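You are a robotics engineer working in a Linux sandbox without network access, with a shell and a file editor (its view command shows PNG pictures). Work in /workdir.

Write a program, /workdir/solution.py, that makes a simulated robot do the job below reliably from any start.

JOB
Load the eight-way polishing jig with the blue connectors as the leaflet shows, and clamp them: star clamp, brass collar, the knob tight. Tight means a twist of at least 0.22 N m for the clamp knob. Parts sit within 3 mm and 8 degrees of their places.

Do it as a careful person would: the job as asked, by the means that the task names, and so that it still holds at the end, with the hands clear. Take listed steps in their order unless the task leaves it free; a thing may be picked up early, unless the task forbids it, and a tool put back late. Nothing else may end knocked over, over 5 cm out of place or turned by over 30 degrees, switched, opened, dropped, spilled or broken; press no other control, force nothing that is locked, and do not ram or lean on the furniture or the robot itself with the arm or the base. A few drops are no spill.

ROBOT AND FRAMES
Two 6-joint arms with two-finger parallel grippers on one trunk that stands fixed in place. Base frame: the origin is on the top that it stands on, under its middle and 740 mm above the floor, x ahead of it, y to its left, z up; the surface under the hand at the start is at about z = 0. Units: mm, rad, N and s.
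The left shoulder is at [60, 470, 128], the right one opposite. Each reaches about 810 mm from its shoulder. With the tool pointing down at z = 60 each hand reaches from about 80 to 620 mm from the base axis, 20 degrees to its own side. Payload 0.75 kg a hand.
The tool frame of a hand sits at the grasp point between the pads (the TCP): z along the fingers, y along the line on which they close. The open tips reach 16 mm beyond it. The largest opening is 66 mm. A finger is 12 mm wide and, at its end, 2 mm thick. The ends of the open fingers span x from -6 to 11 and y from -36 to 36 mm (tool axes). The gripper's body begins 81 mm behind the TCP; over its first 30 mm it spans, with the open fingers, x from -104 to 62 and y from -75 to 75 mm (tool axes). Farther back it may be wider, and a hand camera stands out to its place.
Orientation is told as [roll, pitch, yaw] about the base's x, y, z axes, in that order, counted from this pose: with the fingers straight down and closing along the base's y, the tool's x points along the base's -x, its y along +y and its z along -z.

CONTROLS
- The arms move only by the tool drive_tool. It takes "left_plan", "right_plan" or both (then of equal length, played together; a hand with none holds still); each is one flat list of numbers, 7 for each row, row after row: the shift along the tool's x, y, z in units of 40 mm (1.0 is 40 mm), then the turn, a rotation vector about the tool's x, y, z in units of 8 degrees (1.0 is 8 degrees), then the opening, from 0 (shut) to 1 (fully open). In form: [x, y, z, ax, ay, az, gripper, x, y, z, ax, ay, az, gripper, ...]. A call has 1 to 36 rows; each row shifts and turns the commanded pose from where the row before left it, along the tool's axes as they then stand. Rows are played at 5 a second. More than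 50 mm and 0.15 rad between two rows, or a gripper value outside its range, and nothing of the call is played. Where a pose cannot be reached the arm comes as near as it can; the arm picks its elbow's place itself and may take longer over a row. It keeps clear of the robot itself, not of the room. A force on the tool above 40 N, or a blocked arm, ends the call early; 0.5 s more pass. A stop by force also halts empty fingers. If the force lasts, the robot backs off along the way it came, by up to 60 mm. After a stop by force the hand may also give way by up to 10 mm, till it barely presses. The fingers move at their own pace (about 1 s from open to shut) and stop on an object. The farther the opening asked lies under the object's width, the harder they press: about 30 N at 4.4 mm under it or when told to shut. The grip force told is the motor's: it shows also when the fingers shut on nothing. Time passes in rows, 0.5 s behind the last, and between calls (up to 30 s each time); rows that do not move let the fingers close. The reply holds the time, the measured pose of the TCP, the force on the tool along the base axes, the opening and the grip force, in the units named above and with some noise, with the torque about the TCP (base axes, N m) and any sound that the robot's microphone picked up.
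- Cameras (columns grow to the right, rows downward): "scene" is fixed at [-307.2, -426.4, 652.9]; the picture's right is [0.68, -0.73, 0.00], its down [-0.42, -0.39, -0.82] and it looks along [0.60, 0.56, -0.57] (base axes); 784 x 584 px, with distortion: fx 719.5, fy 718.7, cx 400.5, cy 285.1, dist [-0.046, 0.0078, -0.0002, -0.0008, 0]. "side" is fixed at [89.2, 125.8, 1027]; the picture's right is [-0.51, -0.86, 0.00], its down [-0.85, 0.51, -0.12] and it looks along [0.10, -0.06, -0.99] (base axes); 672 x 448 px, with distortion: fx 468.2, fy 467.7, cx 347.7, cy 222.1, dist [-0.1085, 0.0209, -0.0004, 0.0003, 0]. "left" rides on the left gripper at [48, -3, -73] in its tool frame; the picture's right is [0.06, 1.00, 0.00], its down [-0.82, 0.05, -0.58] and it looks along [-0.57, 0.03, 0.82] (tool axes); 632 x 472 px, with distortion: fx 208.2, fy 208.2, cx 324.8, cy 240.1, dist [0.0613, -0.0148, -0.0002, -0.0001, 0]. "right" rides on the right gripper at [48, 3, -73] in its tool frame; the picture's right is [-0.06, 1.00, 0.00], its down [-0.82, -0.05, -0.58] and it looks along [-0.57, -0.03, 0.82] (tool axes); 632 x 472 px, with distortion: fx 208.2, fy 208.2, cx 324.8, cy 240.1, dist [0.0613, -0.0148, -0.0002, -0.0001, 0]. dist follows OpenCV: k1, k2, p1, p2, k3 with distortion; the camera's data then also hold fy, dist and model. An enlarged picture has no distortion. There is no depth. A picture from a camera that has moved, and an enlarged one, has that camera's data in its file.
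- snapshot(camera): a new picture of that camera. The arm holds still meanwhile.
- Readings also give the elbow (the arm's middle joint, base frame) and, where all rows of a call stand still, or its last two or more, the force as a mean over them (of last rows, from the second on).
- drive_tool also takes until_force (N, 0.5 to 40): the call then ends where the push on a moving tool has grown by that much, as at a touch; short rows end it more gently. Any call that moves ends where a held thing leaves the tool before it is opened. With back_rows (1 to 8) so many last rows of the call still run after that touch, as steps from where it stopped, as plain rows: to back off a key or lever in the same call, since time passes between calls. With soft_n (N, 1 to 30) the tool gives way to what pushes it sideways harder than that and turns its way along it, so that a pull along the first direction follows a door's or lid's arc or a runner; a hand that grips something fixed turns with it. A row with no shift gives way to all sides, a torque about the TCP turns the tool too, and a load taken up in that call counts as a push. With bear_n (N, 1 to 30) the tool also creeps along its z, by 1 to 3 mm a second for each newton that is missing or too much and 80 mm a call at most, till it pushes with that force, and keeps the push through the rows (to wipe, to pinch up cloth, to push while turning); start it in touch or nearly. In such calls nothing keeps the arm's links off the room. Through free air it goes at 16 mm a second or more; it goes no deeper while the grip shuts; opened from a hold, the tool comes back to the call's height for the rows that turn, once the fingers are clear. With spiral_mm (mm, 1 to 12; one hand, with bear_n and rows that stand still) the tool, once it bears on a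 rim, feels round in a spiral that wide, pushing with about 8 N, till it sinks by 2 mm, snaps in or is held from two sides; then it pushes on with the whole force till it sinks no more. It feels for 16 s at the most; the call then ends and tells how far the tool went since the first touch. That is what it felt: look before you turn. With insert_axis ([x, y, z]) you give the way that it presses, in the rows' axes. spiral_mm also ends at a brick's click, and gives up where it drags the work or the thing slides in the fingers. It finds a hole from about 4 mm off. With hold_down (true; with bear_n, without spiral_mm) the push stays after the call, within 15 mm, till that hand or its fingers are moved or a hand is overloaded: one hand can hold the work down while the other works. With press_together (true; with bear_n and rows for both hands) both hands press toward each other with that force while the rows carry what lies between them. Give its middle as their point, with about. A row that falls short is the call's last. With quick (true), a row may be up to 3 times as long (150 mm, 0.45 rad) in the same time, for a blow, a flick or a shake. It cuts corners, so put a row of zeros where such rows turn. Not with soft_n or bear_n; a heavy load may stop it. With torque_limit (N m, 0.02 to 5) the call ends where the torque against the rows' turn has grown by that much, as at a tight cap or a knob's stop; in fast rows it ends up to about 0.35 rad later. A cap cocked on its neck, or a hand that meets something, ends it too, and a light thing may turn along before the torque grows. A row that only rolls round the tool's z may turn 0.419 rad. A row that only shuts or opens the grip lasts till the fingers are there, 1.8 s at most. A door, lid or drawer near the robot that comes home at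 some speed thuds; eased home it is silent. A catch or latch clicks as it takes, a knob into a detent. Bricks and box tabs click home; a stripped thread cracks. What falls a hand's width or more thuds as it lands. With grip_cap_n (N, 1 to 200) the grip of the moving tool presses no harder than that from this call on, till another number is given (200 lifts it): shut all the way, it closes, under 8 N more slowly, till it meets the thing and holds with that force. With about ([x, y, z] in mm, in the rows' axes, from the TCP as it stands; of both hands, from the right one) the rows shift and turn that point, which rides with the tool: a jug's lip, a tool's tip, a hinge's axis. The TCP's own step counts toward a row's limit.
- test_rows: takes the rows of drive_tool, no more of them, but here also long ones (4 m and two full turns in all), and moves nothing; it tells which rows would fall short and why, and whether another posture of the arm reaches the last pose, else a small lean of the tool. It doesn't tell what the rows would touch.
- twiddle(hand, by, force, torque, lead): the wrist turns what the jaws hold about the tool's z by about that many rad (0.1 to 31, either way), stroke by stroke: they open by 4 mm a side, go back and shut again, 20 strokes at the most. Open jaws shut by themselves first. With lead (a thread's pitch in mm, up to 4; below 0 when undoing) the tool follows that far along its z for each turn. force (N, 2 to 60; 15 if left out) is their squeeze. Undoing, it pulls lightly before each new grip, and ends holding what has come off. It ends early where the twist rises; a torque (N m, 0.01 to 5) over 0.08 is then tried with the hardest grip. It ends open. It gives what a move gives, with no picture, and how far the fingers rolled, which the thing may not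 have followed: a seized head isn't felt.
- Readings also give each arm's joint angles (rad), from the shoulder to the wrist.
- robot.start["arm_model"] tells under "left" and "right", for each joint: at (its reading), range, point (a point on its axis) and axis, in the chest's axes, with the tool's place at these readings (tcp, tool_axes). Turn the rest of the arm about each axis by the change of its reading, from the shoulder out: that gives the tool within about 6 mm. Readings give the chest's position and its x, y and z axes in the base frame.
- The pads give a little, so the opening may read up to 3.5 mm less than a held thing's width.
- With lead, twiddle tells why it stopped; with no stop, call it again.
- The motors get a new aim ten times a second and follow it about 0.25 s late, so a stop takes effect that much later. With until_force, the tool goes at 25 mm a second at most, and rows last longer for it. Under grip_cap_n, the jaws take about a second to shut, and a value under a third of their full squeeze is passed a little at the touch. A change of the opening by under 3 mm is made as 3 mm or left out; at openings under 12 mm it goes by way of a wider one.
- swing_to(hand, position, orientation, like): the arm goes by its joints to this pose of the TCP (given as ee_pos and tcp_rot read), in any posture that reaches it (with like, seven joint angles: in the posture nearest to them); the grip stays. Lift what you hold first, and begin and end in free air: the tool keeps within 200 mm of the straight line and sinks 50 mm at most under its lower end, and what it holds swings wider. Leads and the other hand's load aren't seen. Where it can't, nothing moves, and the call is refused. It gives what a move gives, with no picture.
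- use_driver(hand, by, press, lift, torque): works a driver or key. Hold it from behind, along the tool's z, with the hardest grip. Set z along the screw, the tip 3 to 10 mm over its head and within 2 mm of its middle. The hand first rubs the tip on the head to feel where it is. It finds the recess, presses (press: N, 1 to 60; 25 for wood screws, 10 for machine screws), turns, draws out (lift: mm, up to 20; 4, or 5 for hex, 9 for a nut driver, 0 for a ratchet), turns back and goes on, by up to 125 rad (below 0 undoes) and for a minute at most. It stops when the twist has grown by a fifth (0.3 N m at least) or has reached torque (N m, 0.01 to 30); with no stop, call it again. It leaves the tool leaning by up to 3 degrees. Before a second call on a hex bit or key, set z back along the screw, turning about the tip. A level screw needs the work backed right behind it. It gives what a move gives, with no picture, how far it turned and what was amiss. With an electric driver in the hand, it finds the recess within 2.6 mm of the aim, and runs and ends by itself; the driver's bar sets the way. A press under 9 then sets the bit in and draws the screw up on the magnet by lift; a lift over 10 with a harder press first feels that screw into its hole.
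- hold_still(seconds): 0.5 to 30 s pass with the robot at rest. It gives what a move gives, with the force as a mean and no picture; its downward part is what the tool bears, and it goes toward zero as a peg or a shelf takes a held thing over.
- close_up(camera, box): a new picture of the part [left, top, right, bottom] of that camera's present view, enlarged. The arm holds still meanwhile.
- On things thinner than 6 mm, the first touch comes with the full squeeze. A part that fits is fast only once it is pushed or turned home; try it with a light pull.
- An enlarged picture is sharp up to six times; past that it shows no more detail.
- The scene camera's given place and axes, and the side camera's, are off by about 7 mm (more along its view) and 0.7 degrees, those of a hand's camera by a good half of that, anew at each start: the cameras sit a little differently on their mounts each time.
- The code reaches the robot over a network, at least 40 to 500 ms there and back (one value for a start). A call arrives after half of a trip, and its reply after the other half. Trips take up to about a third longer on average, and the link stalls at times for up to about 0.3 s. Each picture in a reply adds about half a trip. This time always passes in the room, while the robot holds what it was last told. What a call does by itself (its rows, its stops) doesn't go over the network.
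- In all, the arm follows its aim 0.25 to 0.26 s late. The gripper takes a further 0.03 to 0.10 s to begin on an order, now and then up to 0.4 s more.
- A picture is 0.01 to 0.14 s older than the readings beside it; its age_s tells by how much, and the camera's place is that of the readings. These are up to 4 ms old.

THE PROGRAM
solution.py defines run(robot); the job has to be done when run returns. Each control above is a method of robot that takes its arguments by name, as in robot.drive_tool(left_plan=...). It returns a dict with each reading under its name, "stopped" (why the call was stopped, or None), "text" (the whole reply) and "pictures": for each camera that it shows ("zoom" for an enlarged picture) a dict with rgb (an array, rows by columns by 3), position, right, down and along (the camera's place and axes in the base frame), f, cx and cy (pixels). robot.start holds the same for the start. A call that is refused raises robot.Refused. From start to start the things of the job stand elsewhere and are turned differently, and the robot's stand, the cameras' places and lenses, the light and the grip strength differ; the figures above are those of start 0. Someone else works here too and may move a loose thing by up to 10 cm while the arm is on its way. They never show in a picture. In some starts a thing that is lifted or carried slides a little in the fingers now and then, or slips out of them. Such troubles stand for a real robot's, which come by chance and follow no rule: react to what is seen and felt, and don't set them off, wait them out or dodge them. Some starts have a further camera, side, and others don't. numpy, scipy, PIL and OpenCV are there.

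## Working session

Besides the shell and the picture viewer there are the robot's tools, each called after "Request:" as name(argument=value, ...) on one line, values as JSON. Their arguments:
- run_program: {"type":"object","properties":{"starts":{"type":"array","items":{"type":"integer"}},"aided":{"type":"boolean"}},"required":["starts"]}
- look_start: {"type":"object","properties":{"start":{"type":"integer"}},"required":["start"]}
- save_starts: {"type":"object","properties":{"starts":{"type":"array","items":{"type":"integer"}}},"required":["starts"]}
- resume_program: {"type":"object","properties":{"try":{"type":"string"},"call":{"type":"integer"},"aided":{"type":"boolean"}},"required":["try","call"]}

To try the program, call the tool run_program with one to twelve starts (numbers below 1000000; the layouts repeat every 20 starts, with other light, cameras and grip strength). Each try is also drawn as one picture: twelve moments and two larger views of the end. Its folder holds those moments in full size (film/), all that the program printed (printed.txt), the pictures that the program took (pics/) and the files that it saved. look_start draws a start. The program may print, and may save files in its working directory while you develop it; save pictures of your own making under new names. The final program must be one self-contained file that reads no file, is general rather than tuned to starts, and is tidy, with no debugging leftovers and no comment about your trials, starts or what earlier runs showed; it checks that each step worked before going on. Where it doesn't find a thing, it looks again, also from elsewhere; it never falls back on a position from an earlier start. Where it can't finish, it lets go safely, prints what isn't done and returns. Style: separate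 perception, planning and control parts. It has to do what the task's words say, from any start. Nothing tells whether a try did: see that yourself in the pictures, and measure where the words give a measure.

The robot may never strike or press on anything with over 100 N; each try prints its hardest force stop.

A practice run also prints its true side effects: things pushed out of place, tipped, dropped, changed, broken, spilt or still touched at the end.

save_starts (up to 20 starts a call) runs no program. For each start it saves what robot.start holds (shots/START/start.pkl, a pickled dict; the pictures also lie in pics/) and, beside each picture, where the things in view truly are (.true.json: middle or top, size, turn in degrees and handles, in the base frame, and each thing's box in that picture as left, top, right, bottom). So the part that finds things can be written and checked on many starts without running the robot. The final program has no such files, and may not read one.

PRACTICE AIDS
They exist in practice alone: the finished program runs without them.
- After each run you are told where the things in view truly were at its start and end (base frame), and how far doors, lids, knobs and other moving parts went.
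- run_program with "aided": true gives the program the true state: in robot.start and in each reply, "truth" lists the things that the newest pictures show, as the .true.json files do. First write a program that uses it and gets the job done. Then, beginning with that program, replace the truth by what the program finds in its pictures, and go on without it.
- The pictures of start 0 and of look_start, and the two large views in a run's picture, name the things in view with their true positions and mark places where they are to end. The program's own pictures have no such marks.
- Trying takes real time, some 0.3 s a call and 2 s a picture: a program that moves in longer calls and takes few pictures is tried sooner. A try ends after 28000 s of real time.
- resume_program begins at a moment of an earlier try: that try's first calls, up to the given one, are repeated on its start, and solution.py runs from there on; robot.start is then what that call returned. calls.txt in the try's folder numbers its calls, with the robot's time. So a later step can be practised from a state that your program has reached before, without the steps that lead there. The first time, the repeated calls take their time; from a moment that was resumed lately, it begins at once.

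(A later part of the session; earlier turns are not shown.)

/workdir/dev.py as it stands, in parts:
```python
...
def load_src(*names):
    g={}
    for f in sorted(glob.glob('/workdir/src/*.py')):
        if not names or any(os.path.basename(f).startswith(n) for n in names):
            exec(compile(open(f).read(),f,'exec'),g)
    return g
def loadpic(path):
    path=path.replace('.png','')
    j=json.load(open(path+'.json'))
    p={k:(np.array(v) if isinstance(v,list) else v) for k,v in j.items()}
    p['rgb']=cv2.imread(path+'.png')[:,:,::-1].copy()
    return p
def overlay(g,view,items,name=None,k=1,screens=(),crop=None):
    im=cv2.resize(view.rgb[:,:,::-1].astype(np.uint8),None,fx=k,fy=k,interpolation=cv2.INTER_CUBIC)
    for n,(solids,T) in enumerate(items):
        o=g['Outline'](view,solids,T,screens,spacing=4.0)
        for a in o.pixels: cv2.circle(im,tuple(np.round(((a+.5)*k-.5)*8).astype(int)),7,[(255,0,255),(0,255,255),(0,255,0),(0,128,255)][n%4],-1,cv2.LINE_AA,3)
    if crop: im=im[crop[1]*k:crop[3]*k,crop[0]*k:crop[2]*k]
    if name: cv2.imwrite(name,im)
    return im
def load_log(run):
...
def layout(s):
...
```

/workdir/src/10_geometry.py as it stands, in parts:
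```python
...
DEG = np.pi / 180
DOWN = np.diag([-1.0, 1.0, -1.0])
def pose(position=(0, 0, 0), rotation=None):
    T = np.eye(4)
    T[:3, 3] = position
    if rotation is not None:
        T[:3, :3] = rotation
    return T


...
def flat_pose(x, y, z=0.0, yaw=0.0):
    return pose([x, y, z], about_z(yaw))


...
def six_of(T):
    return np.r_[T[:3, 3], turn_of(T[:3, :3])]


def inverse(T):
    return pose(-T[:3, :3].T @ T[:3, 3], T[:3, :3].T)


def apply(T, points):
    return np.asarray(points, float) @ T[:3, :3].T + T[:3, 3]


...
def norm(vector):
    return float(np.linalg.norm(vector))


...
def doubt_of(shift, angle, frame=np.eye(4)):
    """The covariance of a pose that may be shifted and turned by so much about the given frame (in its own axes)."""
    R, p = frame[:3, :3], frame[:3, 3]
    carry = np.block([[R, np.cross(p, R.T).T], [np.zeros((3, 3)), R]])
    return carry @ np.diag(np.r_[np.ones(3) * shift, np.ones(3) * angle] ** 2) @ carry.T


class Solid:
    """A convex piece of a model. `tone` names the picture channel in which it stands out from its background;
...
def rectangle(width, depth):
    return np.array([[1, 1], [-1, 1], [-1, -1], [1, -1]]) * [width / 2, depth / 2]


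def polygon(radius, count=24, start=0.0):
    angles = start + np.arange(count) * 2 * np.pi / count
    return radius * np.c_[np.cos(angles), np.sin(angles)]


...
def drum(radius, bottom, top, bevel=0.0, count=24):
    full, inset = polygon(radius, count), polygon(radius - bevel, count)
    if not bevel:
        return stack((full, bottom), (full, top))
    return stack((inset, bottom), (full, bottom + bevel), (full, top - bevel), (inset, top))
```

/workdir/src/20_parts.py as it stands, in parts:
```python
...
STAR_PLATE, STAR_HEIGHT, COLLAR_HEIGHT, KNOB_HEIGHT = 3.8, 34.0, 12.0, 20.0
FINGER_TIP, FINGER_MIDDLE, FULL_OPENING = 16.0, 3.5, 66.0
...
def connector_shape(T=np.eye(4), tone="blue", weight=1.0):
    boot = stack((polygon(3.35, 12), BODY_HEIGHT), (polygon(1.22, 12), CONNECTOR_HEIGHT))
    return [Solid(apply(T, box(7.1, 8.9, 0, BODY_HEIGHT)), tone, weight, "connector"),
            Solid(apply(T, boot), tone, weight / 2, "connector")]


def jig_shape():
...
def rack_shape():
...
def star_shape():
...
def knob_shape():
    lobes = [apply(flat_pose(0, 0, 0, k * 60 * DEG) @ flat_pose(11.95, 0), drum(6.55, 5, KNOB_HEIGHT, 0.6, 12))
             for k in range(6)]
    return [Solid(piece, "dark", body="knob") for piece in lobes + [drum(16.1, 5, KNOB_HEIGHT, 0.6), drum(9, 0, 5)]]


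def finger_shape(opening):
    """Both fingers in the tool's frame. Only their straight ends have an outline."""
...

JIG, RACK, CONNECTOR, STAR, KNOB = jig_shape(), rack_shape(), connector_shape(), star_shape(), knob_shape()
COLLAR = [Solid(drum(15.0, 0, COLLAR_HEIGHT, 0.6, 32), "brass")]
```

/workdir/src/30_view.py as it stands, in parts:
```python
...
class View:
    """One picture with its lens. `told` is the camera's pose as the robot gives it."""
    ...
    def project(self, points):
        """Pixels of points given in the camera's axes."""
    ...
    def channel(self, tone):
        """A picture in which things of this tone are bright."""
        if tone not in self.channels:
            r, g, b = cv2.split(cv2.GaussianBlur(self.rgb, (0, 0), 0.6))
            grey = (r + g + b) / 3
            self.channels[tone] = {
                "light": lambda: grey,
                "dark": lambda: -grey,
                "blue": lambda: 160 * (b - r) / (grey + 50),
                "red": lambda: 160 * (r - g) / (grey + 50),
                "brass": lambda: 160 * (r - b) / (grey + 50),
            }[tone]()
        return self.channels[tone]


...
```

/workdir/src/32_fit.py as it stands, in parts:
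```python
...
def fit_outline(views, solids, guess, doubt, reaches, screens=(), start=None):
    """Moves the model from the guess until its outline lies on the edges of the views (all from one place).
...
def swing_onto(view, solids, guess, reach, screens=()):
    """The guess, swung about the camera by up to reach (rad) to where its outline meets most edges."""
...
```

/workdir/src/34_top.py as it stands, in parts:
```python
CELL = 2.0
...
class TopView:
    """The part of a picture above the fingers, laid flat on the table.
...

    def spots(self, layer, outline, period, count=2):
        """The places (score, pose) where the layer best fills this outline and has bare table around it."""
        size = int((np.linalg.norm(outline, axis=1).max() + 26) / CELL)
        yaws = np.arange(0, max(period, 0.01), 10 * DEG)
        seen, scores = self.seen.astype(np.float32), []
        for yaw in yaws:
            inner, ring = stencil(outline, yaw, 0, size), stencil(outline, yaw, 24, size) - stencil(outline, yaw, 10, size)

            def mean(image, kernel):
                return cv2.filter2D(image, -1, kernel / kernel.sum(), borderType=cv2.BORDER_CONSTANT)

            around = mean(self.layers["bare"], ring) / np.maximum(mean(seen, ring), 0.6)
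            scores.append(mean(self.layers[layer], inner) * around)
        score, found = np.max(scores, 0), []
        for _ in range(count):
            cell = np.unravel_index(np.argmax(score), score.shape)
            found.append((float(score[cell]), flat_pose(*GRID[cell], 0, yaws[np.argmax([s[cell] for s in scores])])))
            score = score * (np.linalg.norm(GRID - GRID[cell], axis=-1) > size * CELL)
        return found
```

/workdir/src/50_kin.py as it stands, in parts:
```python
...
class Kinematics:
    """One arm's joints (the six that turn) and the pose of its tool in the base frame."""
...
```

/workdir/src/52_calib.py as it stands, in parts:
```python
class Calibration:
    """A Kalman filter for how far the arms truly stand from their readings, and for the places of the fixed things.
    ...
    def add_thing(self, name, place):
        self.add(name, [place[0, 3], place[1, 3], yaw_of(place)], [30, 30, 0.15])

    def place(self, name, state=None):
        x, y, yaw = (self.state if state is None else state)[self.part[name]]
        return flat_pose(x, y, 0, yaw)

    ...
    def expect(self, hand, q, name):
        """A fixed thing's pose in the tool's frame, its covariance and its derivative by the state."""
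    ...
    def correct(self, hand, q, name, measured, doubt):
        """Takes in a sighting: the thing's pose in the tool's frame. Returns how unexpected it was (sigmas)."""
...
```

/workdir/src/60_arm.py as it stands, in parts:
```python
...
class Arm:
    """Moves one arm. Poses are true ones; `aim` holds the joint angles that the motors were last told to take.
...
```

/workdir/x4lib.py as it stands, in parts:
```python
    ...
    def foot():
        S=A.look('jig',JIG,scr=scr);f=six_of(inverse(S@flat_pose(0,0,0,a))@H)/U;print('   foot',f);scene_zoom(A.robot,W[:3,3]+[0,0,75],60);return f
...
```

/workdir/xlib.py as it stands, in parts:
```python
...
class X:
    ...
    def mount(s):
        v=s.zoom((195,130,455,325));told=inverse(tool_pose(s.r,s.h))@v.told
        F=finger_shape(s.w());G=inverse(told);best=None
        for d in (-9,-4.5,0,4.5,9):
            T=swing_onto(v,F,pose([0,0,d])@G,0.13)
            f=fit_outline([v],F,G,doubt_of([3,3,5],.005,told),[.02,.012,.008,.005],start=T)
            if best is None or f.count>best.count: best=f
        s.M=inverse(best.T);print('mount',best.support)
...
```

View /tmp/m.png

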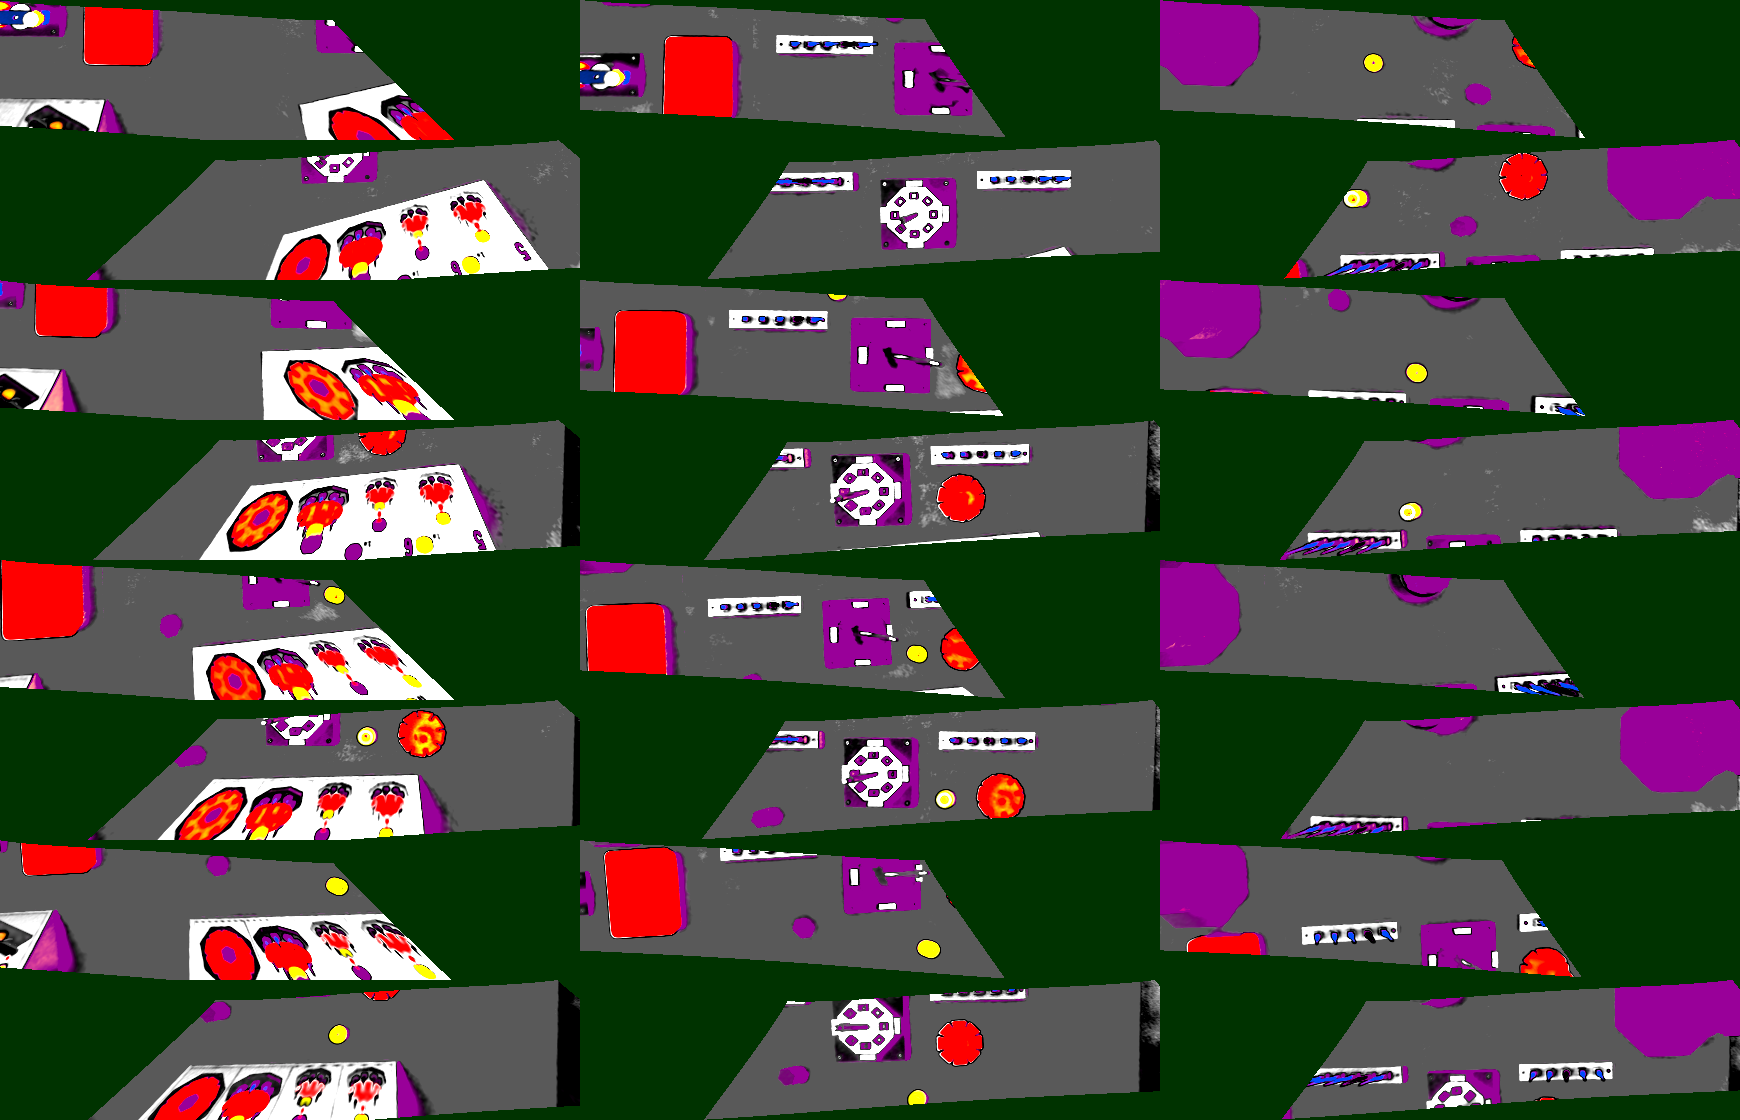

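```bash
cd /workdir && cat > d2.py <<'E'
from dev import *
globals().update(load_src());np.set_printoptions(precision=2,suppress=True,linewidth=200)
st=pickle.load(open('state.pkl','rb'));M=st[3];Mi=inverse(M)
ims=[]
for f,so,H,w in(('397_zoom',COLLAR,pose([4.04,.52,20.03],DOWN),29.8),('408_zoom',COLLAR,pose([4.04,.52,20.03],DOWN),29.8),('436_zoom',KNOB,pose([2.9,.08,20.53],DOWN),35.5)):
    v=View(loadpic('runs/015_start0/pics/'+f));scr=[(finger_shape(w),Mi,.2)]
    F=max((fit_outline([v],so,Mi@H@flat_pose(0,0,0,a),doubt_of([1,1.5,1.5],[.03,.03,.2]),[.03,.02,.012,.008,.005],scr) for a in (0,.3,.6,.9)),key=lambda f:f.count);print(F.support,six_of(M@F.T))
    ims.append(overlay(globals(),v,[(so,F.T),(finger_shape(w),Mi)],screens=scr)[40:400,130:500])
    ch=v.channel('brass' if so is COLLAR else 'dark')[40:400,130:500];ims.append(np.dstack([np.clip((ch-ch.min())/np.ptp(ch)*255,0,255).astype('uint8')]*3))
cv2.imwrite('/tmp/m.png',cv2.resize(np.vstack([np.hstack(ims[::2]),np.hstack(ims[1::2])]),None,fx=1.4,fy=1.4))
E
python3 d2.py
```

```text
0.8380281690140845 [ 5.67  0.14 15.18 -0.02 -3.12  0.04]
0.6329113924050633 [ 4.78 -0.01 16.78 -0.38 -3.11 -0.  ]
0.6574585635359116 [ 2.98  0.17 20.46 -0.01 -3.14  0.02]
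```

View /tmp/m.png

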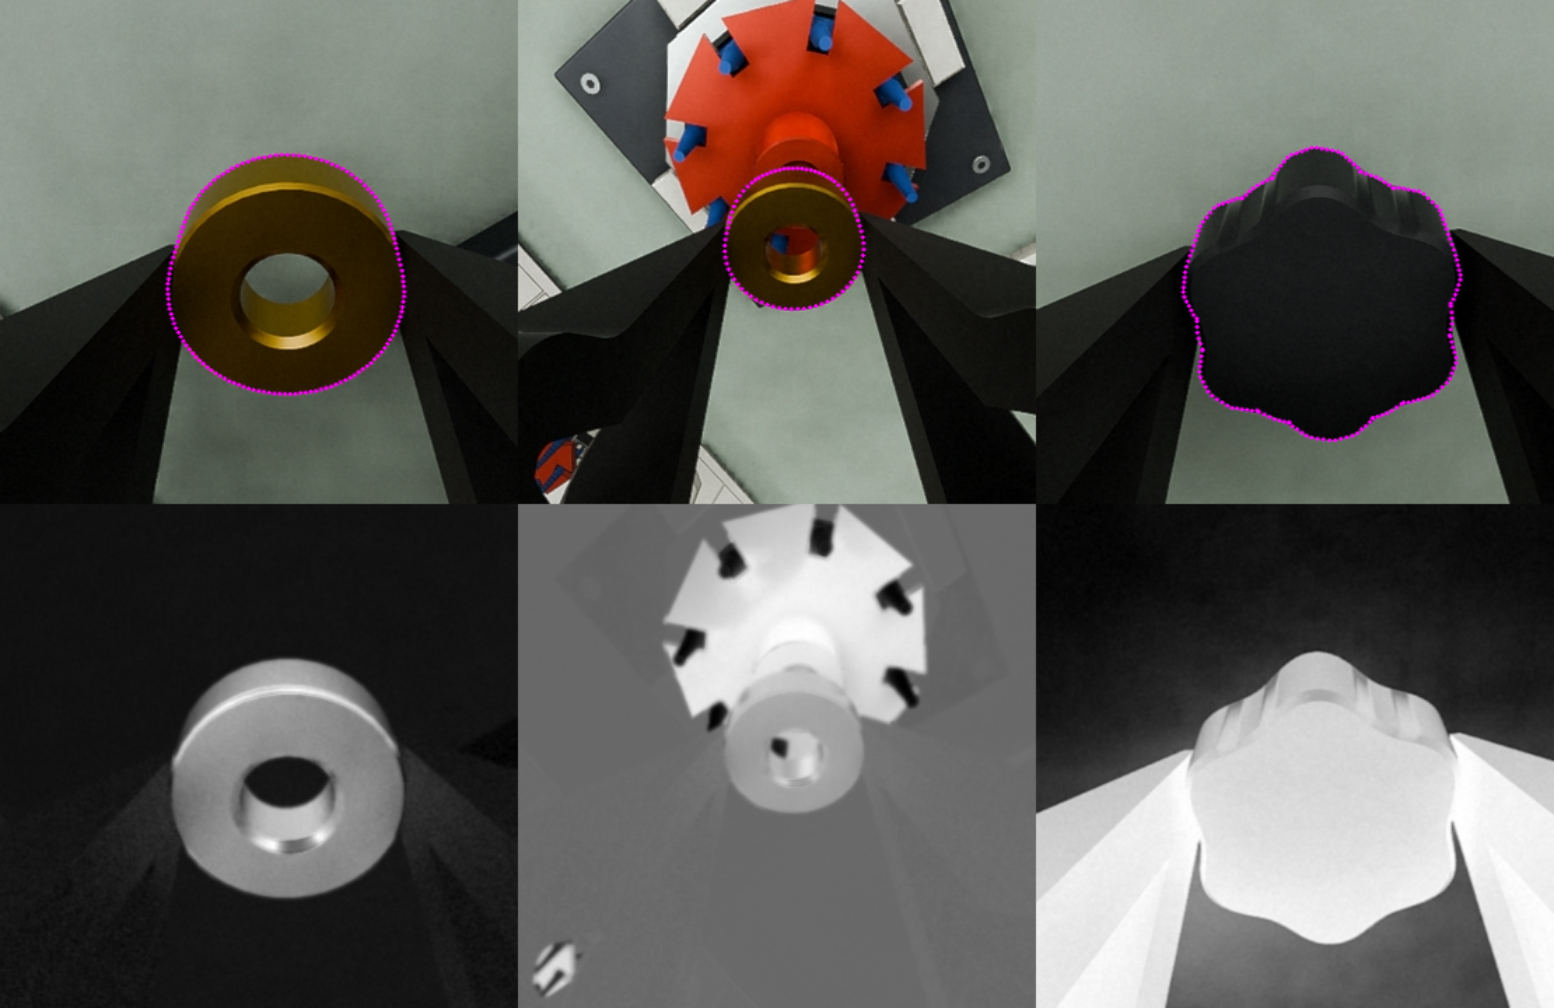

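```bash
cd /workdir && sed -i 's/"brass": lambda: 160 \* (r - b) \/ (grey + 50)/"brass": lambda: 200 * (np.minimum(r, g) - b) \/ (grey + 50)/' src/30_view.py && cat > d2.py <<'E'
from dev import *
globals().update(load_src());np.set_printoptions(precision=2,suppress=True,linewidth=200)
st=pickle.load(open('state.pkl','rb'));M=st[3];Mi=inverse(M)
for r in (15.4,15.7,16):
  for bev in(.5,1):
    so=[Solid(drum(r,0,12,bev,32),'brass')]
    for f in('397_zoom','408_zoom'):
        v=View(loadpic('runs/015_start0/pics/'+f));scr=[(finger_shape(29.8),Mi,.2)]
        F=fit_outline([v],so,Mi@pose([4.04,.52,19],DOWN),doubt_of([2,1.5,3],[.01,.01,.2]),[.03,.02,.012,.008,.005],scr);print(r,bev,round(F.support,2),(M@F.T)[:3,3],end=' | ')
    print()
E
python3 d2.py
```

```text
15.4 0.5 0.73 [ 4.59  0.08 17.16] | 15.4 0.5 0.74 [ 4.41  0.09 17.83] | 
15.4 1 0.7 [ 4.99  0.08 16.13] | 15.4 1 0.68 [ 4.95  0.07 16.63] | 
15.7 0.5 0.72 [ 3.82  0.05 18.62] | 15.7 0.5 0.74 [ 3.66  0.08 19.29] | 
15.7 1 0.72 [ 4.22  0.06 17.6 ] | 15.7 1 0.63 [ 4.14  0.04 18.14] | 
16 0.5 0.85 [ 3.03  0.02 20.11] | 16 0.5 0.74 [ 2.96  0.01 20.63] | 
16 1 0.83 [ 3.45  0.04 19.06] | 16 1 0.69 [ 3.42 -0.01 19.54] | 
```

```bash
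cd /workdir && python3 - <<'E'
s=open('/workdir/src/20_parts.py').read()
a=s.index('JIG, RACK, CONNECTOR, STAR, KNOB =')
s=s[:a]+'''class Kind:
    """A kind of thing. Seen from above it fills `outline` in the top view's `layer`; turned by `period` it looks the
    same. A loose part is `width` wide where it is held, with the fingertips `grip` over its foot."""

    def __init__(self, name, shape, layer, outline, period, width=0.0, grip=0.0):
        self.name, self.shape, self.layer, self.outline, self.period = name, shape, layer, outline, period
        self.width, self.grip = width, grip
        self.radius = np.linalg.norm(outline, axis=1).max()
        self.height = max(solid.corners[:, 2].max() for solid in shape)


JIG = Kind("jig", jig_shape(), "filled", rectangle(140, 140), 90 * DEG)
RACK = Kind("rack", rack_shape(), "filled", rectangle(34, 188), 180 * DEG)
CONNECTOR = Kind("blue connector", connector_shape(), "blue", rectangle(7, 9), 180 * DEG, 8.0, 13.3)
STAR = Kind("star clamp", star_shape(), "red", polygon(45), 45 * DEG, 27.0, 18.0)
COLLAR = Kind("brass collar", [Solid(drum(16, 0, COLLAR_HEIGHT, 0.8, 32), "brass")], "brass", polygon(16), 0.0, 30.5, 3.0)
KNOB = Kind("clamp knob", knob_shape(), "dark", polygon(18), 60 * DEG, 35.0, 7.0)
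'''
open('/workdir/src/20_parts.py','w').write(s)
s=open('/workdir/src/34_top.py').read()
s=s.replace('''    def spots(self, layer, outline, period, count=2):
        """The places (score, pose) where the layer best fills this outline and has bare table around it."""
        size = int((np.linalg.norm(outline, axis=1).max() + 26) / CELL)
        yaws = np.arange(0, max(period, 0.01), 10 * DEG)
''','''    def spots(self, kind, count=2):
        """The places (score, pose) that look most like a thing of this kind with bare table around it."""
        layer, outline, size = kind.layer, kind.outline, int((kind.radius + 26) / CELL)
        yaws = np.arange(0, kind.period, 10 * DEG) if len(outline) == 4 else [0.0]
''')
open('/workdir/src/34_top.py','w').write(s)
E
cat > src/36_eye.py <<'E'


REACHES = [0.03, 0.02, 0.01, 0.007]
FINGER_BOX, HELD_BOX = [195, 130, 455, 325], [190, 110, 450, 305]


class Shot:
    """A picture from a hand's camera, with what the arm read at that moment."""

    def __init__(self, eye, picture):
        self.eye, self.view, self.held = eye, View(picture), eye.held
        self.joints, self.width = eye.arm.joints, eye.arm.width

    @property
    def camera(self):
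        return self.eye.calibration.tool(self.eye.hand, self.joints) @ self.eye.mount

    def screens(self):
        """What is in the way of the view: the fingers and what they hold."""
        tool = inverse(self.eye.mount)
        screens = [(finger_shape(self.width), tool, 1.0)]
        return screens + ([(self.held.kind.shape, tool @ self.held.T, 1.5)] if self.held else [])

    def top_view(self):
        tips = [[FINGER_MIDDLE + 5, side * self.width / 2, FINGER_TIP] for side in (-1, 1)]
        return TopView(self.view, self.camera, self.view.project(apply(inverse(self.eye.mount), tips))[:, 1].min() - 4)

    def identify(self, kind, guess, any_yaw=True, swing=0.006, slack=8.0):
        """Fits a thing that stands on the table near the guess; the fit's pose is in the base frame."""
        camera, screens, fits = self.camera, self.screens(), []
        round_one = any_yaw and kind.period and len(kind.outline) > 4
        for yaw in np.arange(0, kind.period - 0.01, 15 * DEG) if round_one else [0.0]:
            T = inverse(camera) @ guess @ flat_pose(0, 0, 0, yaw)
            doubt = doubt_of([slack, slack, 0.7], [0.004, 0.004, 0.15]) + doubt_of(0.3, swing, inverse(T))
            start = swing_onto(self.view, kind.shape, T, max(0.04, 1.5 * slack / norm(T[:3, 3])), screens)
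            fits.append(fit_outline([self.view], kind.shape, T, doubt, REACHES, screens, start))
        best = max(fits, key=lambda fit: fit.count)
        best.T = camera @ best.T
        return best

    def sight(self, name, shape, others=(), reach=0.04):
        """Fits a fixed thing and lets the calibration learn from it. Returns its pose in the tool's frame, or None."""
        eye = self.eye
        expected, doubt, _ = eye.calibration.expect(eye.hand, self.joints, name)
        guess = inverse(eye.mount) @ expected
        screens = self.screens() + [(others, guess, 1.0)]
        fit = fit_outline([self.view], shape, guess, 2 * doubt, REACHES, screens,
                          swing_onto(self.view, shape, guess, reach, screens))
        if fit.support < 0.5 or fit.count < 50:
            return None
        eye.calibration.correct(eye.hand, self.joints, name, eye.mount @ fit.T, 4 * fit.covariance)
        return eye.mount @ fit.T


class Eye:
    """The camera on one hand. `mount` is its true pose in the tool's frame, `held` what the fingers hold."""

    def __init__(self, arm):
        self.arm, self.robot, self.hand, self.calibration = arm, arm.robot, arm.hand, arm.calibration
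        self.mount, self.mount_support, self.held = None, 0.0, None

    def shoot(self, box=None):
        if box is None:
            return Shot(self, self.robot.snapshot(camera=self.hand)["pictures"][self.hand])
        return Shot(self, self.robot.close_up(camera=self.hand, box=box)["pictures"]["zoom"])

    def find_mount(self):
        """Finds how the camera sits on the hand from the outline of the open fingers."""
        view, fingers = self.shoot(FINGER_BOX).view, finger_shape(self.arm.width)
        told = inverse(self.arm.told_tool) @ view.told
        fits = [fit_outline([view], fingers, inverse(told), doubt_of([3, 3, 5], 0.005, told), [0.02, 0.012, 0.008, 0.005],
                            start=swing_onto(view, fingers, pose([0, 0, depth]) @ inverse(told), 0.13))
                for depth in (-9, -4.5, 0, 4.5, 9)]
        best = max(fits, key=lambda fit: fit.count)
        if self.mount is None or best.support > self.mount_support:
            self.mount, self.mount_support = inverse(best.T), best.support
E
cat > d3.py <<'E'
from dev import *
import sys,time
globals().update(load_src());np.set_printoptions(precision=2,suppress=True,linewidth=200)
class Fake:
    def __init__(s,st): s.start=st;s.next=None
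    def snapshot(s,**k): return s.next
    close_up=snapshot
def run1(s):
    st,log=load_log(f'019_start{s}');rb=Fake(st);tr=layout(s)
    C=Calibration({h:Kinematics(st['arm_model'][h],pose(st['chest position'])) for h in('left','right')})
    E={h:Eye(Arm(rb,h,C)) for h in('left','right')};shots=[];ms={'left':[],'right':[]}
    for n,k,r in log:
        if n=='drive_tool': E['left'].arm.reply=E['right'].arm.reply=r
        rb.next=r
        if n=='snapshot': shots.append(E[k['camera']].shoot())
        if n=='close_up':
            e=E[k['camera']];old=e.mount,e.mount_support;e.mount=None;e.find_mount();ms[e.hand].append((round(float(e.mount_support),2),e.mount[:3,3].round(1).tolist()))
            if old[1]>e.mount_support: e.mount,e.mount_support=old
    print('==',s,ms)
    def cands(kind,swing,n=2):
        out=[]
        for i,(sh,t) in enumerate(zip(shots,tops)):
            for sc,P in t.spots(kind,n):
                if sc>.3:
                    f=sh.identify(kind,P,swing=swing);out.append((sc,f,i))
        return sorted(out,key=lambda c:-c[0]*c[1].support)
    def show(name,cs,truths):
        print(' ',name,' '.join('%s%.2f/%.2f/%d/%.0f'%('' if (d:=min(norm(f.T[:2,3]-t[:2]) for t in truths))<45 else 'X',sc,f.support,f.count,d) for sc,f,i in cs[:7]))
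    tops=[sh.top_view() for sh in shots];cs=cands(JIG,.04);show('jig',cs,[tr['jig']])
    C.add_thing('jig',cs[0][1].T);ok=[sh.sight('jig',JIG.shape,reach=.15) is not None for sh in shots];print('  ',ok,six_of(C.place('jig')))
    tops=[sh.top_view() for sh in shots];show('rack',cands(RACK,.01),[tr['L'],tr['R']])
    for k,n in((STAR,'star'),(COLLAR,'collar'),(KNOB,'knob')): show(n,cands(k,.01),[tr[n]])
for s in sys.argv[1:]: t=time.time();run1(int(s));print('  time',round(time.time()-t))
E
(python3 d3.py 43 44 45 46 49 51 > /tmp/a.txt & python3 d3.py 53 54 55 57 58 59 > /tmp/b.txt; wait); cat /tmp/a.txt /tmp/b.txt
```

```text
== 43 {'left': [(0.94, [42.2, -2.5, -71.1]), (1.0, [42.2, -2.4, -71.1]), (1.0, [42.2, -2.4, -71.1])], 'right': [(0.95, [47.5, 2.8, -69.2]), (0.98, [47.5, 2.8, -69.2]), (0.95, [47.5, 2.9, -69.2])]}
  jig 0.89/0.91/272/25 X0.62/0.24/49/291 X0.68/0.16/38/72 X0.68/0.14/46/482 X0.61/0.15/25/601 X0.53/0.16/36/266 X0.64/0.11/33/574
   [False, True, True, False, True, True] [250.21 102.87   0.     0.     0.     0.02]
  rack 0.97/0.92/60/1 0.97/0.92/72/8 0.72/0.86/51/8 0.77/0.75/36/4 X0.54/0.58/35/294 X0.50/0.51/33/295 X0.53/0.32/30/220
  star 0.88/0.97/84/8 0.42/0.80/36/8 X0.65/0.18/16/640 X0.48/0.12/10/629 0.41/0.13/9/13 X0.32/0.16/10/593 X0.42/0.10/8/575
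  collar 0.94/0.59/19/2
  knob 1.00/0.93/37/5 1.00/0.65/26/4 0.93/0.69/24/8 X0.64/0.35/11/354 X0.55/0.40/18/321 X0.57/0.34/14/183 X0.53/0.35/14/324
  time 12
== 44 {'left': [(0.99, [51.8, -2.3, -75.8]), (1.0, [51.8, -2.4, -75.8]), (0.97, [51.8, -2.5, -75.9])], 'right': [(0.91, [48.5, 1.6, -72.2]), (0.99, [48.5, 1.6, -72.3]), (0.96, [48.4, 1.5, -72.3])]}
  jig 0.92/0.81/220/18 0.93/0.74/248/11 X0.75/0.20/62/464 X0.60/0.20/41/291 X0.58/0.14/24/595 X0.62/0.12/33/461 X0.54/0.13/30/54
   [False, True, True, True, True, True] [249.08 104.48   0.     0.     0.     0.  ]
  rack 0.95/0.94/60/6 0.91/0.97/63/6 0.97/0.82/87/7 0.89/0.82/79/8 0.86/0.67/32/4 X0.54/0.59/33/312 X0.58/0.29/19/268
  star 0.91/0.91/80/8 X0.64/0.14/13/670 X0.54/0.17/14/597 X0.48/0.13/10/670 X0.44/0.12/12/609 X0.33/0.07/5/611
  collar 1.00/0.68/23/7 0.99/0.62/21/10 0.98/0.55/12/12
  knob 1.00/0.90/35/7 0.99/0.61/19/16 X0.62/0.50/13/197 X0.56/0.53/24/310 X0.58/0.42/19/299 X0.64/0.32/8/295 X0.42/0.48/11/309
  time 12
== 45 {'left': [(0.97, [54.1, -4.0, -80.3]), (0.99, [54.1, -4.2, -80.4]), (0.98, [54.1, -4.2, -80.3])], 'right': [(0.99, [44.5, 1.8, -70.4]), (1.0, [44.5, 1.9, -70.4]), (0.98, [44.4, 1.9, -70.5])]}
  jig 0.89/0.80/179/44 0.81/0.77/240/12 X0.96/0.21/68/477 X0.69/0.23/45/319 X0.87/0.09/27/470 0.53/0.13/34/27 X0.43/0.13/25/321
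   [True, True, False, True, True, True] [307.86 153.61   0.     0.     0.     0.  ]
  rack 0.91/0.56/52/2 0.64/0.78/62/3 0.92/0.54/54/4 X0.74/0.40/22/434 X0.53/0.53/28/355 X0.57/0.24/24/272 X0.58/0.22/22/229
  star 0.93/0.71/59/5 0.81/0.79/54/10 X0.49/0.14/14/542 X0.48/0.12/10/513 X0.43/0.12/11/445 X0.43/0.09/8/490 X0.35/0.07/2/455
  collar 1.00/0.71/24/3 0.88/0.79/27/7 0.96/0.68/23/4
  knob 1.00/0.97/38/6 0.87/0.94/34/7 0.75/0.90/19/4 X0.55/0.44/17/263 X0.55/0.39/14/155 X0.49/0.40/17/487 X0.56/0.33/13/114
  time 12
== 46 {'left': [(0.96, [49.0, 0.7, -77.6]), (1.0, [49.1, 0.5, -77.6]), (0.99, [49.0, 0.5, -77.6])], 'right': [(1.0, [47.3, 0.2, -74.4]), (1.0, [47.2, 0.2, -74.4]), (0.87, [47.2, 0.1, -74.4])]}
  jig 0.95/0.86/284/13 0.88/0.78/146/13 X0.93/0.20/64/453 X0.80/0.16/47/454 X0.58/0.20/33/235 X0.57/0.19/36/216 X0.64/0.08/27/614
   [False, True, True, True, True, True] [303.21 152.08   0.     0.     0.    -0.  ]
  rack 0.89/0.74/39/5 0.97/0.60/61/2 0.97/0.59/58/4 0.73/0.73/46/6 0.61/0.65/39/2 X0.53/0.53/29/313 X0.51/0.41/32/174
  star 0.94/0.59/58/3 X0.48/0.16/15/611 X0.48/0.16/13/580 X0.42/0.13/12/513 X0.44/0.09/9/551
  collar 0.96/0.79/22/2 0.98/0.44/15/7
  knob 1.00/0.95/40/4 0.96/0.85/33/3 X0.57/0.43/12/86 X0.56/0.38/15/82 X0.58/0.36/16/147 X0.58/0.33/14/186 X0.53/0.35/14/231
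  time 12
== 49 {'left': [(0.95, [45.4, -2.3, -67.8]), (1.0, [45.4, -2.3, -67.9]), (0.96, [45.5, -2.2, -67.9])], 'right': [(1.0, [49.6, 0.7, -79.6]), (1.0, [49.6, 0.8, -79.6]), (0.91, [49.6, 0.7, -79.7])]}
  jig 0.92/0.84/284/2 0.70/0.84/130/30 X0.79/0.22/71/459 X0.53/0.22/40/228 X0.60/0.17/34/325 X0.74/0.13/39/636 X0.69/0.13/38/467
   [False, True, True, True, True, True] [304.25 149.59   0.     0.     0.     0.  ]
  rack 0.95/0.65/40/2 0.96/0.57/59/1 0.95/0.56/60/2 0.64/0.79/53/5 0.65/0.63/34/5 X0.53/0.52/29/309 X0.50/0.54/31/304
  star 0.94/0.95/74/2 0.91/0.94/88/1 X0.48/0.14/12/811 X0.56/0.11/11/814 X0.43/0.13/12/739 X0.53/0.07/7/745
  collar 1.00/0.47/16/1 0.42/0.18/6/9
  knob 1.00/0.90/36/3 0.84/0.88/37/3 X0.66/0.48/14/74 X0.63/0.41/18/172 X0.83/0.30/12/257 X0.53/0.38/16/506 X0.49/0.40/16/261
  time 13
== 51 {'left': [(0.97, [51.8, -3.4, -67.1]), (1.0, [51.8, -3.4, -67.2]), (0.95, [51.8, -3.4, -67.1])], 'right': [(0.93, [42.3, 8.6, -71.7]), (0.99, [42.3, 8.7, -71.8]), (0.9, [42.3, 8.7, -71.8])]}
  jig 0.91/0.86/246/17 0.82/0.88/240/20 X0.82/0.25/74/466 X0.57/0.16/41/71 X0.53/0.14/35/60 X0.45/0.12/21/295 X0.68/0.08/22/447
   [True, True, False, True, True, True] [304.15  -1.15   0.     0.     0.    -0.  ]
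  rack 0.93/0.53/54/2 0.94/0.50/53/3 X0.79/0.57/24/313 0.77/0.44/17/16 X0.57/0.53/28/310 X0.69/0.22/13/209 X0.68/0.18/11/209
  star 0.96/0.90/75/1 0.64/0.77/24/6 X0.41/0.15/13/685 X0.33/0.18/14/782 X0.37/0.10/10/710 X0.33/0.11/10/749
  collar 0.98/1.00/34/3 0.95/0.97/33/2 0.99/0.44/15/2
  knob 0.93/0.93/39/3 0.90/0.84/37/3 0.85/0.85/35/2 0.85/0.75/30/2 X0.61/0.43/12/453 X0.57/0.45/19/123 X0.49/0.43/10/341
  time 12
== 53 {'left': [(0.95, [46.8, 0.6, -68.0]), (0.98, [46.8, 0.7, -68.0]), (0.94, [46.8, 0.6, -68.0])], 'right': [(0.99, [45.8, -0.3, -71.7]), (1.0, [45.7, -0.2, -71.8]), (0.97, [45.6, -0.1, -71.8])]}
  jig 0.94/0.87/283/15 0.97/0.83/241/14 X0.84/0.20/61/447 X0.60/0.15/30/192 X0.41/0.16/28/257 X0.47/0.12/33/346 X0.57/0.09/33/208
   [True, True, False, True, True, True] [307.18  51.73   0.     0.     0.    -0.  ]
  rack 0.91/0.64/41/6 0.95/0.60/64/2 0.89/0.56/27/4 0.94/0.53/59/3 0.43/0.70/40/4 X0.59/0.38/23/399 X0.76/0.26/27/235
  star 0.95/0.89/76/4 0.45/0.86/48/5 X0.48/0.16/14/682 X0.53/0.12/12/673 X0.47/0.12/13/612 X0.42/0.13/11/608
  collar 1.00/0.53/18/6 0.64/0.74/25/2
  knob 1.00/0.51/18/5 X0.65/0.39/14/381 X0.54/0.40/18/372 X0.58/0.36/16/443 X0.57/0.34/13/442 X0.58/0.31/11/302 X0.40/0.38/15/450
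  time 12
== 54 {'left': [(0.99, [44.4, -3.6, -75.3]), (1.0, [44.4, -3.6, -75.3]), (0.96, [44.4, -3.6, -75.3])], 'right': [(0.96, [46.3, 1.3, -68.6]), (1.0, [46.3, 1.4, -68.6]), (0.94, [46.2, 1.4, -68.6])]}
  jig 0.97/0.88/239/9 0.85/0.87/249/28 X0.90/0.20/58/457 X0.50/0.17/27/315 X0.81/0.09/25/472 X0.56/0.11/36/518 X0.46/0.12/28/58
   [True, True, False, True, True, False] [301.46  48.88   0.     0.     0.    -0.02]
  rack 0.94/0.61/63/8 0.93/0.55/55/2 0.67/0.73/36/12 X0.69/0.56/31/280 X0.59/0.61/28/347 X0.58/0.46/16/330 X0.60/0.24/22/243
  star 0.74/1.00/88/3 X0.48/0.15/13/799 X0.43/0.15/12/724 X0.48/0.11/10/823 X0.41/0.11/11/762
  collar 0.97/1.00/34/6 0.97/0.94/32/4
  knob 1.00/0.95/37/7 0.96/0.82/37/7 X0.64/0.44/14/614 X0.59/0.43/18/146 X0.63/0.37/11/553 X0.57/0.36/16/153 X0.49/0.41/19/237
  time 12
== 55 {'left': [(1.0, [46.9, -2.7, -69.4]), (1.0, [46.9, -2.7, -69.3]), (0.94, [46.9, -2.7, -69.4])], 'right': [(1.0, [56.7, 7.1, -77.5]), (0.99, [56.7, 7.1, -77.5]), (0.98, [56.7, 7.2, -77.5])]}
  jig 0.96/0.87/238/10 0.94/0.86/272/12 X0.67/0.18/48/473 X0.77/0.15/42/493 X0.52/0.18/35/214 X0.53/0.17/35/293 X0.45/0.16/29/286
   [True, True, True, True, True, True] [304.33  53.29   0.     0.     0.     0.01]
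  rack 0.96/0.57/58/2 0.94/0.57/62/4 0.60/0.64/41/2 0.69/0.41/13/16 X0.54/0.38/25/373 X0.59/0.26/21/271 X0.60/0.25/21/239
  star 0.87/0.87/84/4 0.86/0.81/60/4 X0.48/0.16/14/808 X0.41/0.17/15/740 X0.48/0.13/11/815 X0.44/0.13/11/745
  collar 1.00/0.65/22/4 0.52/0.70/19/6
  knob 1.00/0.95/38/2 0.91/0.85/35/4 X0.74/0.33/14/161 X0.59/0.40/16/256 X0.61/0.37/10/411 X0.58/0.33/13/114 X0.57/0.31/13/223
  time 12
== 57 {'left': [(0.96, [48.7, -1.3, -75.7]), (0.99, [48.7, -1.4, -75.7]), (0.93, [48.7, -1.4, -75.7])], 'right': [(0.99, [47.7, 4.8, -68.4]), (1.0, [47.7, 4.9, -68.4]), (0.94, [47.6, 4.9, -68.4])]}
  jig 0.90/0.83/235/5 0.80/0.79/225/23 X0.90/0.20/61/459 X0.68/0.23/43/221 X0.80/0.13/34/466 X0.56/0.17/30/231 0.53/0.14/30/39
   [True, True, True, True, True, False] [305.89  50.46   0.     0.     0.    -0.  ]
  rack 0.96/0.57/60/1 0.63/0.78/35/7 0.95/0.52/54/2 0.70/0.57/25/3 X0.59/0.42/17/307 X0.67/0.35/18/216 X0.62/0.27/12/88
  star 0.96/0.86/66/6 0.92/0.80/70/4 X0.43/0.16/16/473 X0.48/0.14/12/503 X0.48/0.13/12/534 X0.45/0.14/12/442
  collar 0.90/0.94/33/2 0.81/0.94/32/0 0.92/0.50/17/2 0.88/0.50/17/2
  knob 0.79/0.95/40/2 0.78/0.93/39/1 0.69/0.95/38/2 0.62/0.95/37/2 X0.69/0.49/18/154 X0.74/0.39/18/168 X0.59/0.45/14/380
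  time 12
== 58 {'left': [(0.94, [49.2, -1.9, -73.9]), (0.97, [49.2, -1.8, -73.9]), (0.94, [49.2, -2.0, -74.0])], 'right': [(0.99, [51.3, 0.1, -76.7]), (0.95, [51.3, 0.2, -76.7]), (0.94, [51.3, 0.2, -76.8])]}
  jig 0.95/0.83/250/13 0.90/0.87/232/28 X0.69/0.18/49/489 X0.65/0.17/34/239 X0.61/0.16/34/281 X0.45/0.16/27/280 X0.64/0.11/33/495
   [False, True, False, True, True, True] [309.63  53.44   0.     0.     0.     0.  ]
  rack 0.89/0.64/21/4 0.96/0.56/57/3 0.94/0.53/56/6 0.87/0.52/25/8 X0.60/0.26/23/239 X0.59/0.26/23/271 X0.50/0.26/14/112
  star 0.91/1.00/74/6 0.80/1.00/100/6 0.69/0.79/22/1 X0.48/0.15/13/755 X0.48/0.13/12/744 X0.39/0.13/12/671
  collar 0.97/0.81/26/9 0.99/0.74/23/5 0.98/0.74/25/6 0.98/0.65/22/7
  knob 1.00/0.95/38/5 0.92/0.84/36/7 0.80/0.95/38/3 0.89/0.71/20/8 X0.68/0.40/16/311 X0.51/0.46/12/447 X0.60/0.36/12/411
  time 12
== 59 {'left': [(0.97, [51.3, -1.7, -77.6]), (1.0, [51.3, -1.7, -77.5]), (0.84, [51.2, -1.8, -77.6])], 'right': [(0.99, [47.5, -0.2, -73.5]), (0.99, [47.6, -0.2, -73.4]), (0.96, [47.4, -0.2, -73.5])]}
  jig 0.74/0.88/237/14 X0.67/0.24/49/281 0.70/0.21/61/11 X0.74/0.20/63/458 X0.69/0.17/39/53 X0.62/0.16/32/564 X0.61/0.14/30/310
   [False, True, True, False, True, True] [256.97  49.69   0.     0.     0.    -0.  ]
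  rack 0.88/0.89/65/2 0.87/0.84/56/4 0.75/0.63/27/3 X0.54/0.61/38/304 X0.77/0.32/19/242 X0.50/0.38/24/418 X0.75/0.24/22/273
  star 0.94/0.91/80/3 0.44/0.84/42/6 X0.48/0.19/16/683 X0.58/0.12/9/673 X0.36/0.18/12/615 X0.43/0.15/12/607 X0.41/0.06/5/609
  collar 1.00/1.00/34/2 0.99/0.79/27/4 0.99/0.50/18/3 0.99/0.47/16/1
  knob 1.00/0.97/38/2 1.00/0.89/31/3 0.86/0.73/19/8 0.88/0.70/32/2 X0.57/0.36/15/206 X0.56/0.35/15/253 X0.46/0.41/16/253
  time 13
```

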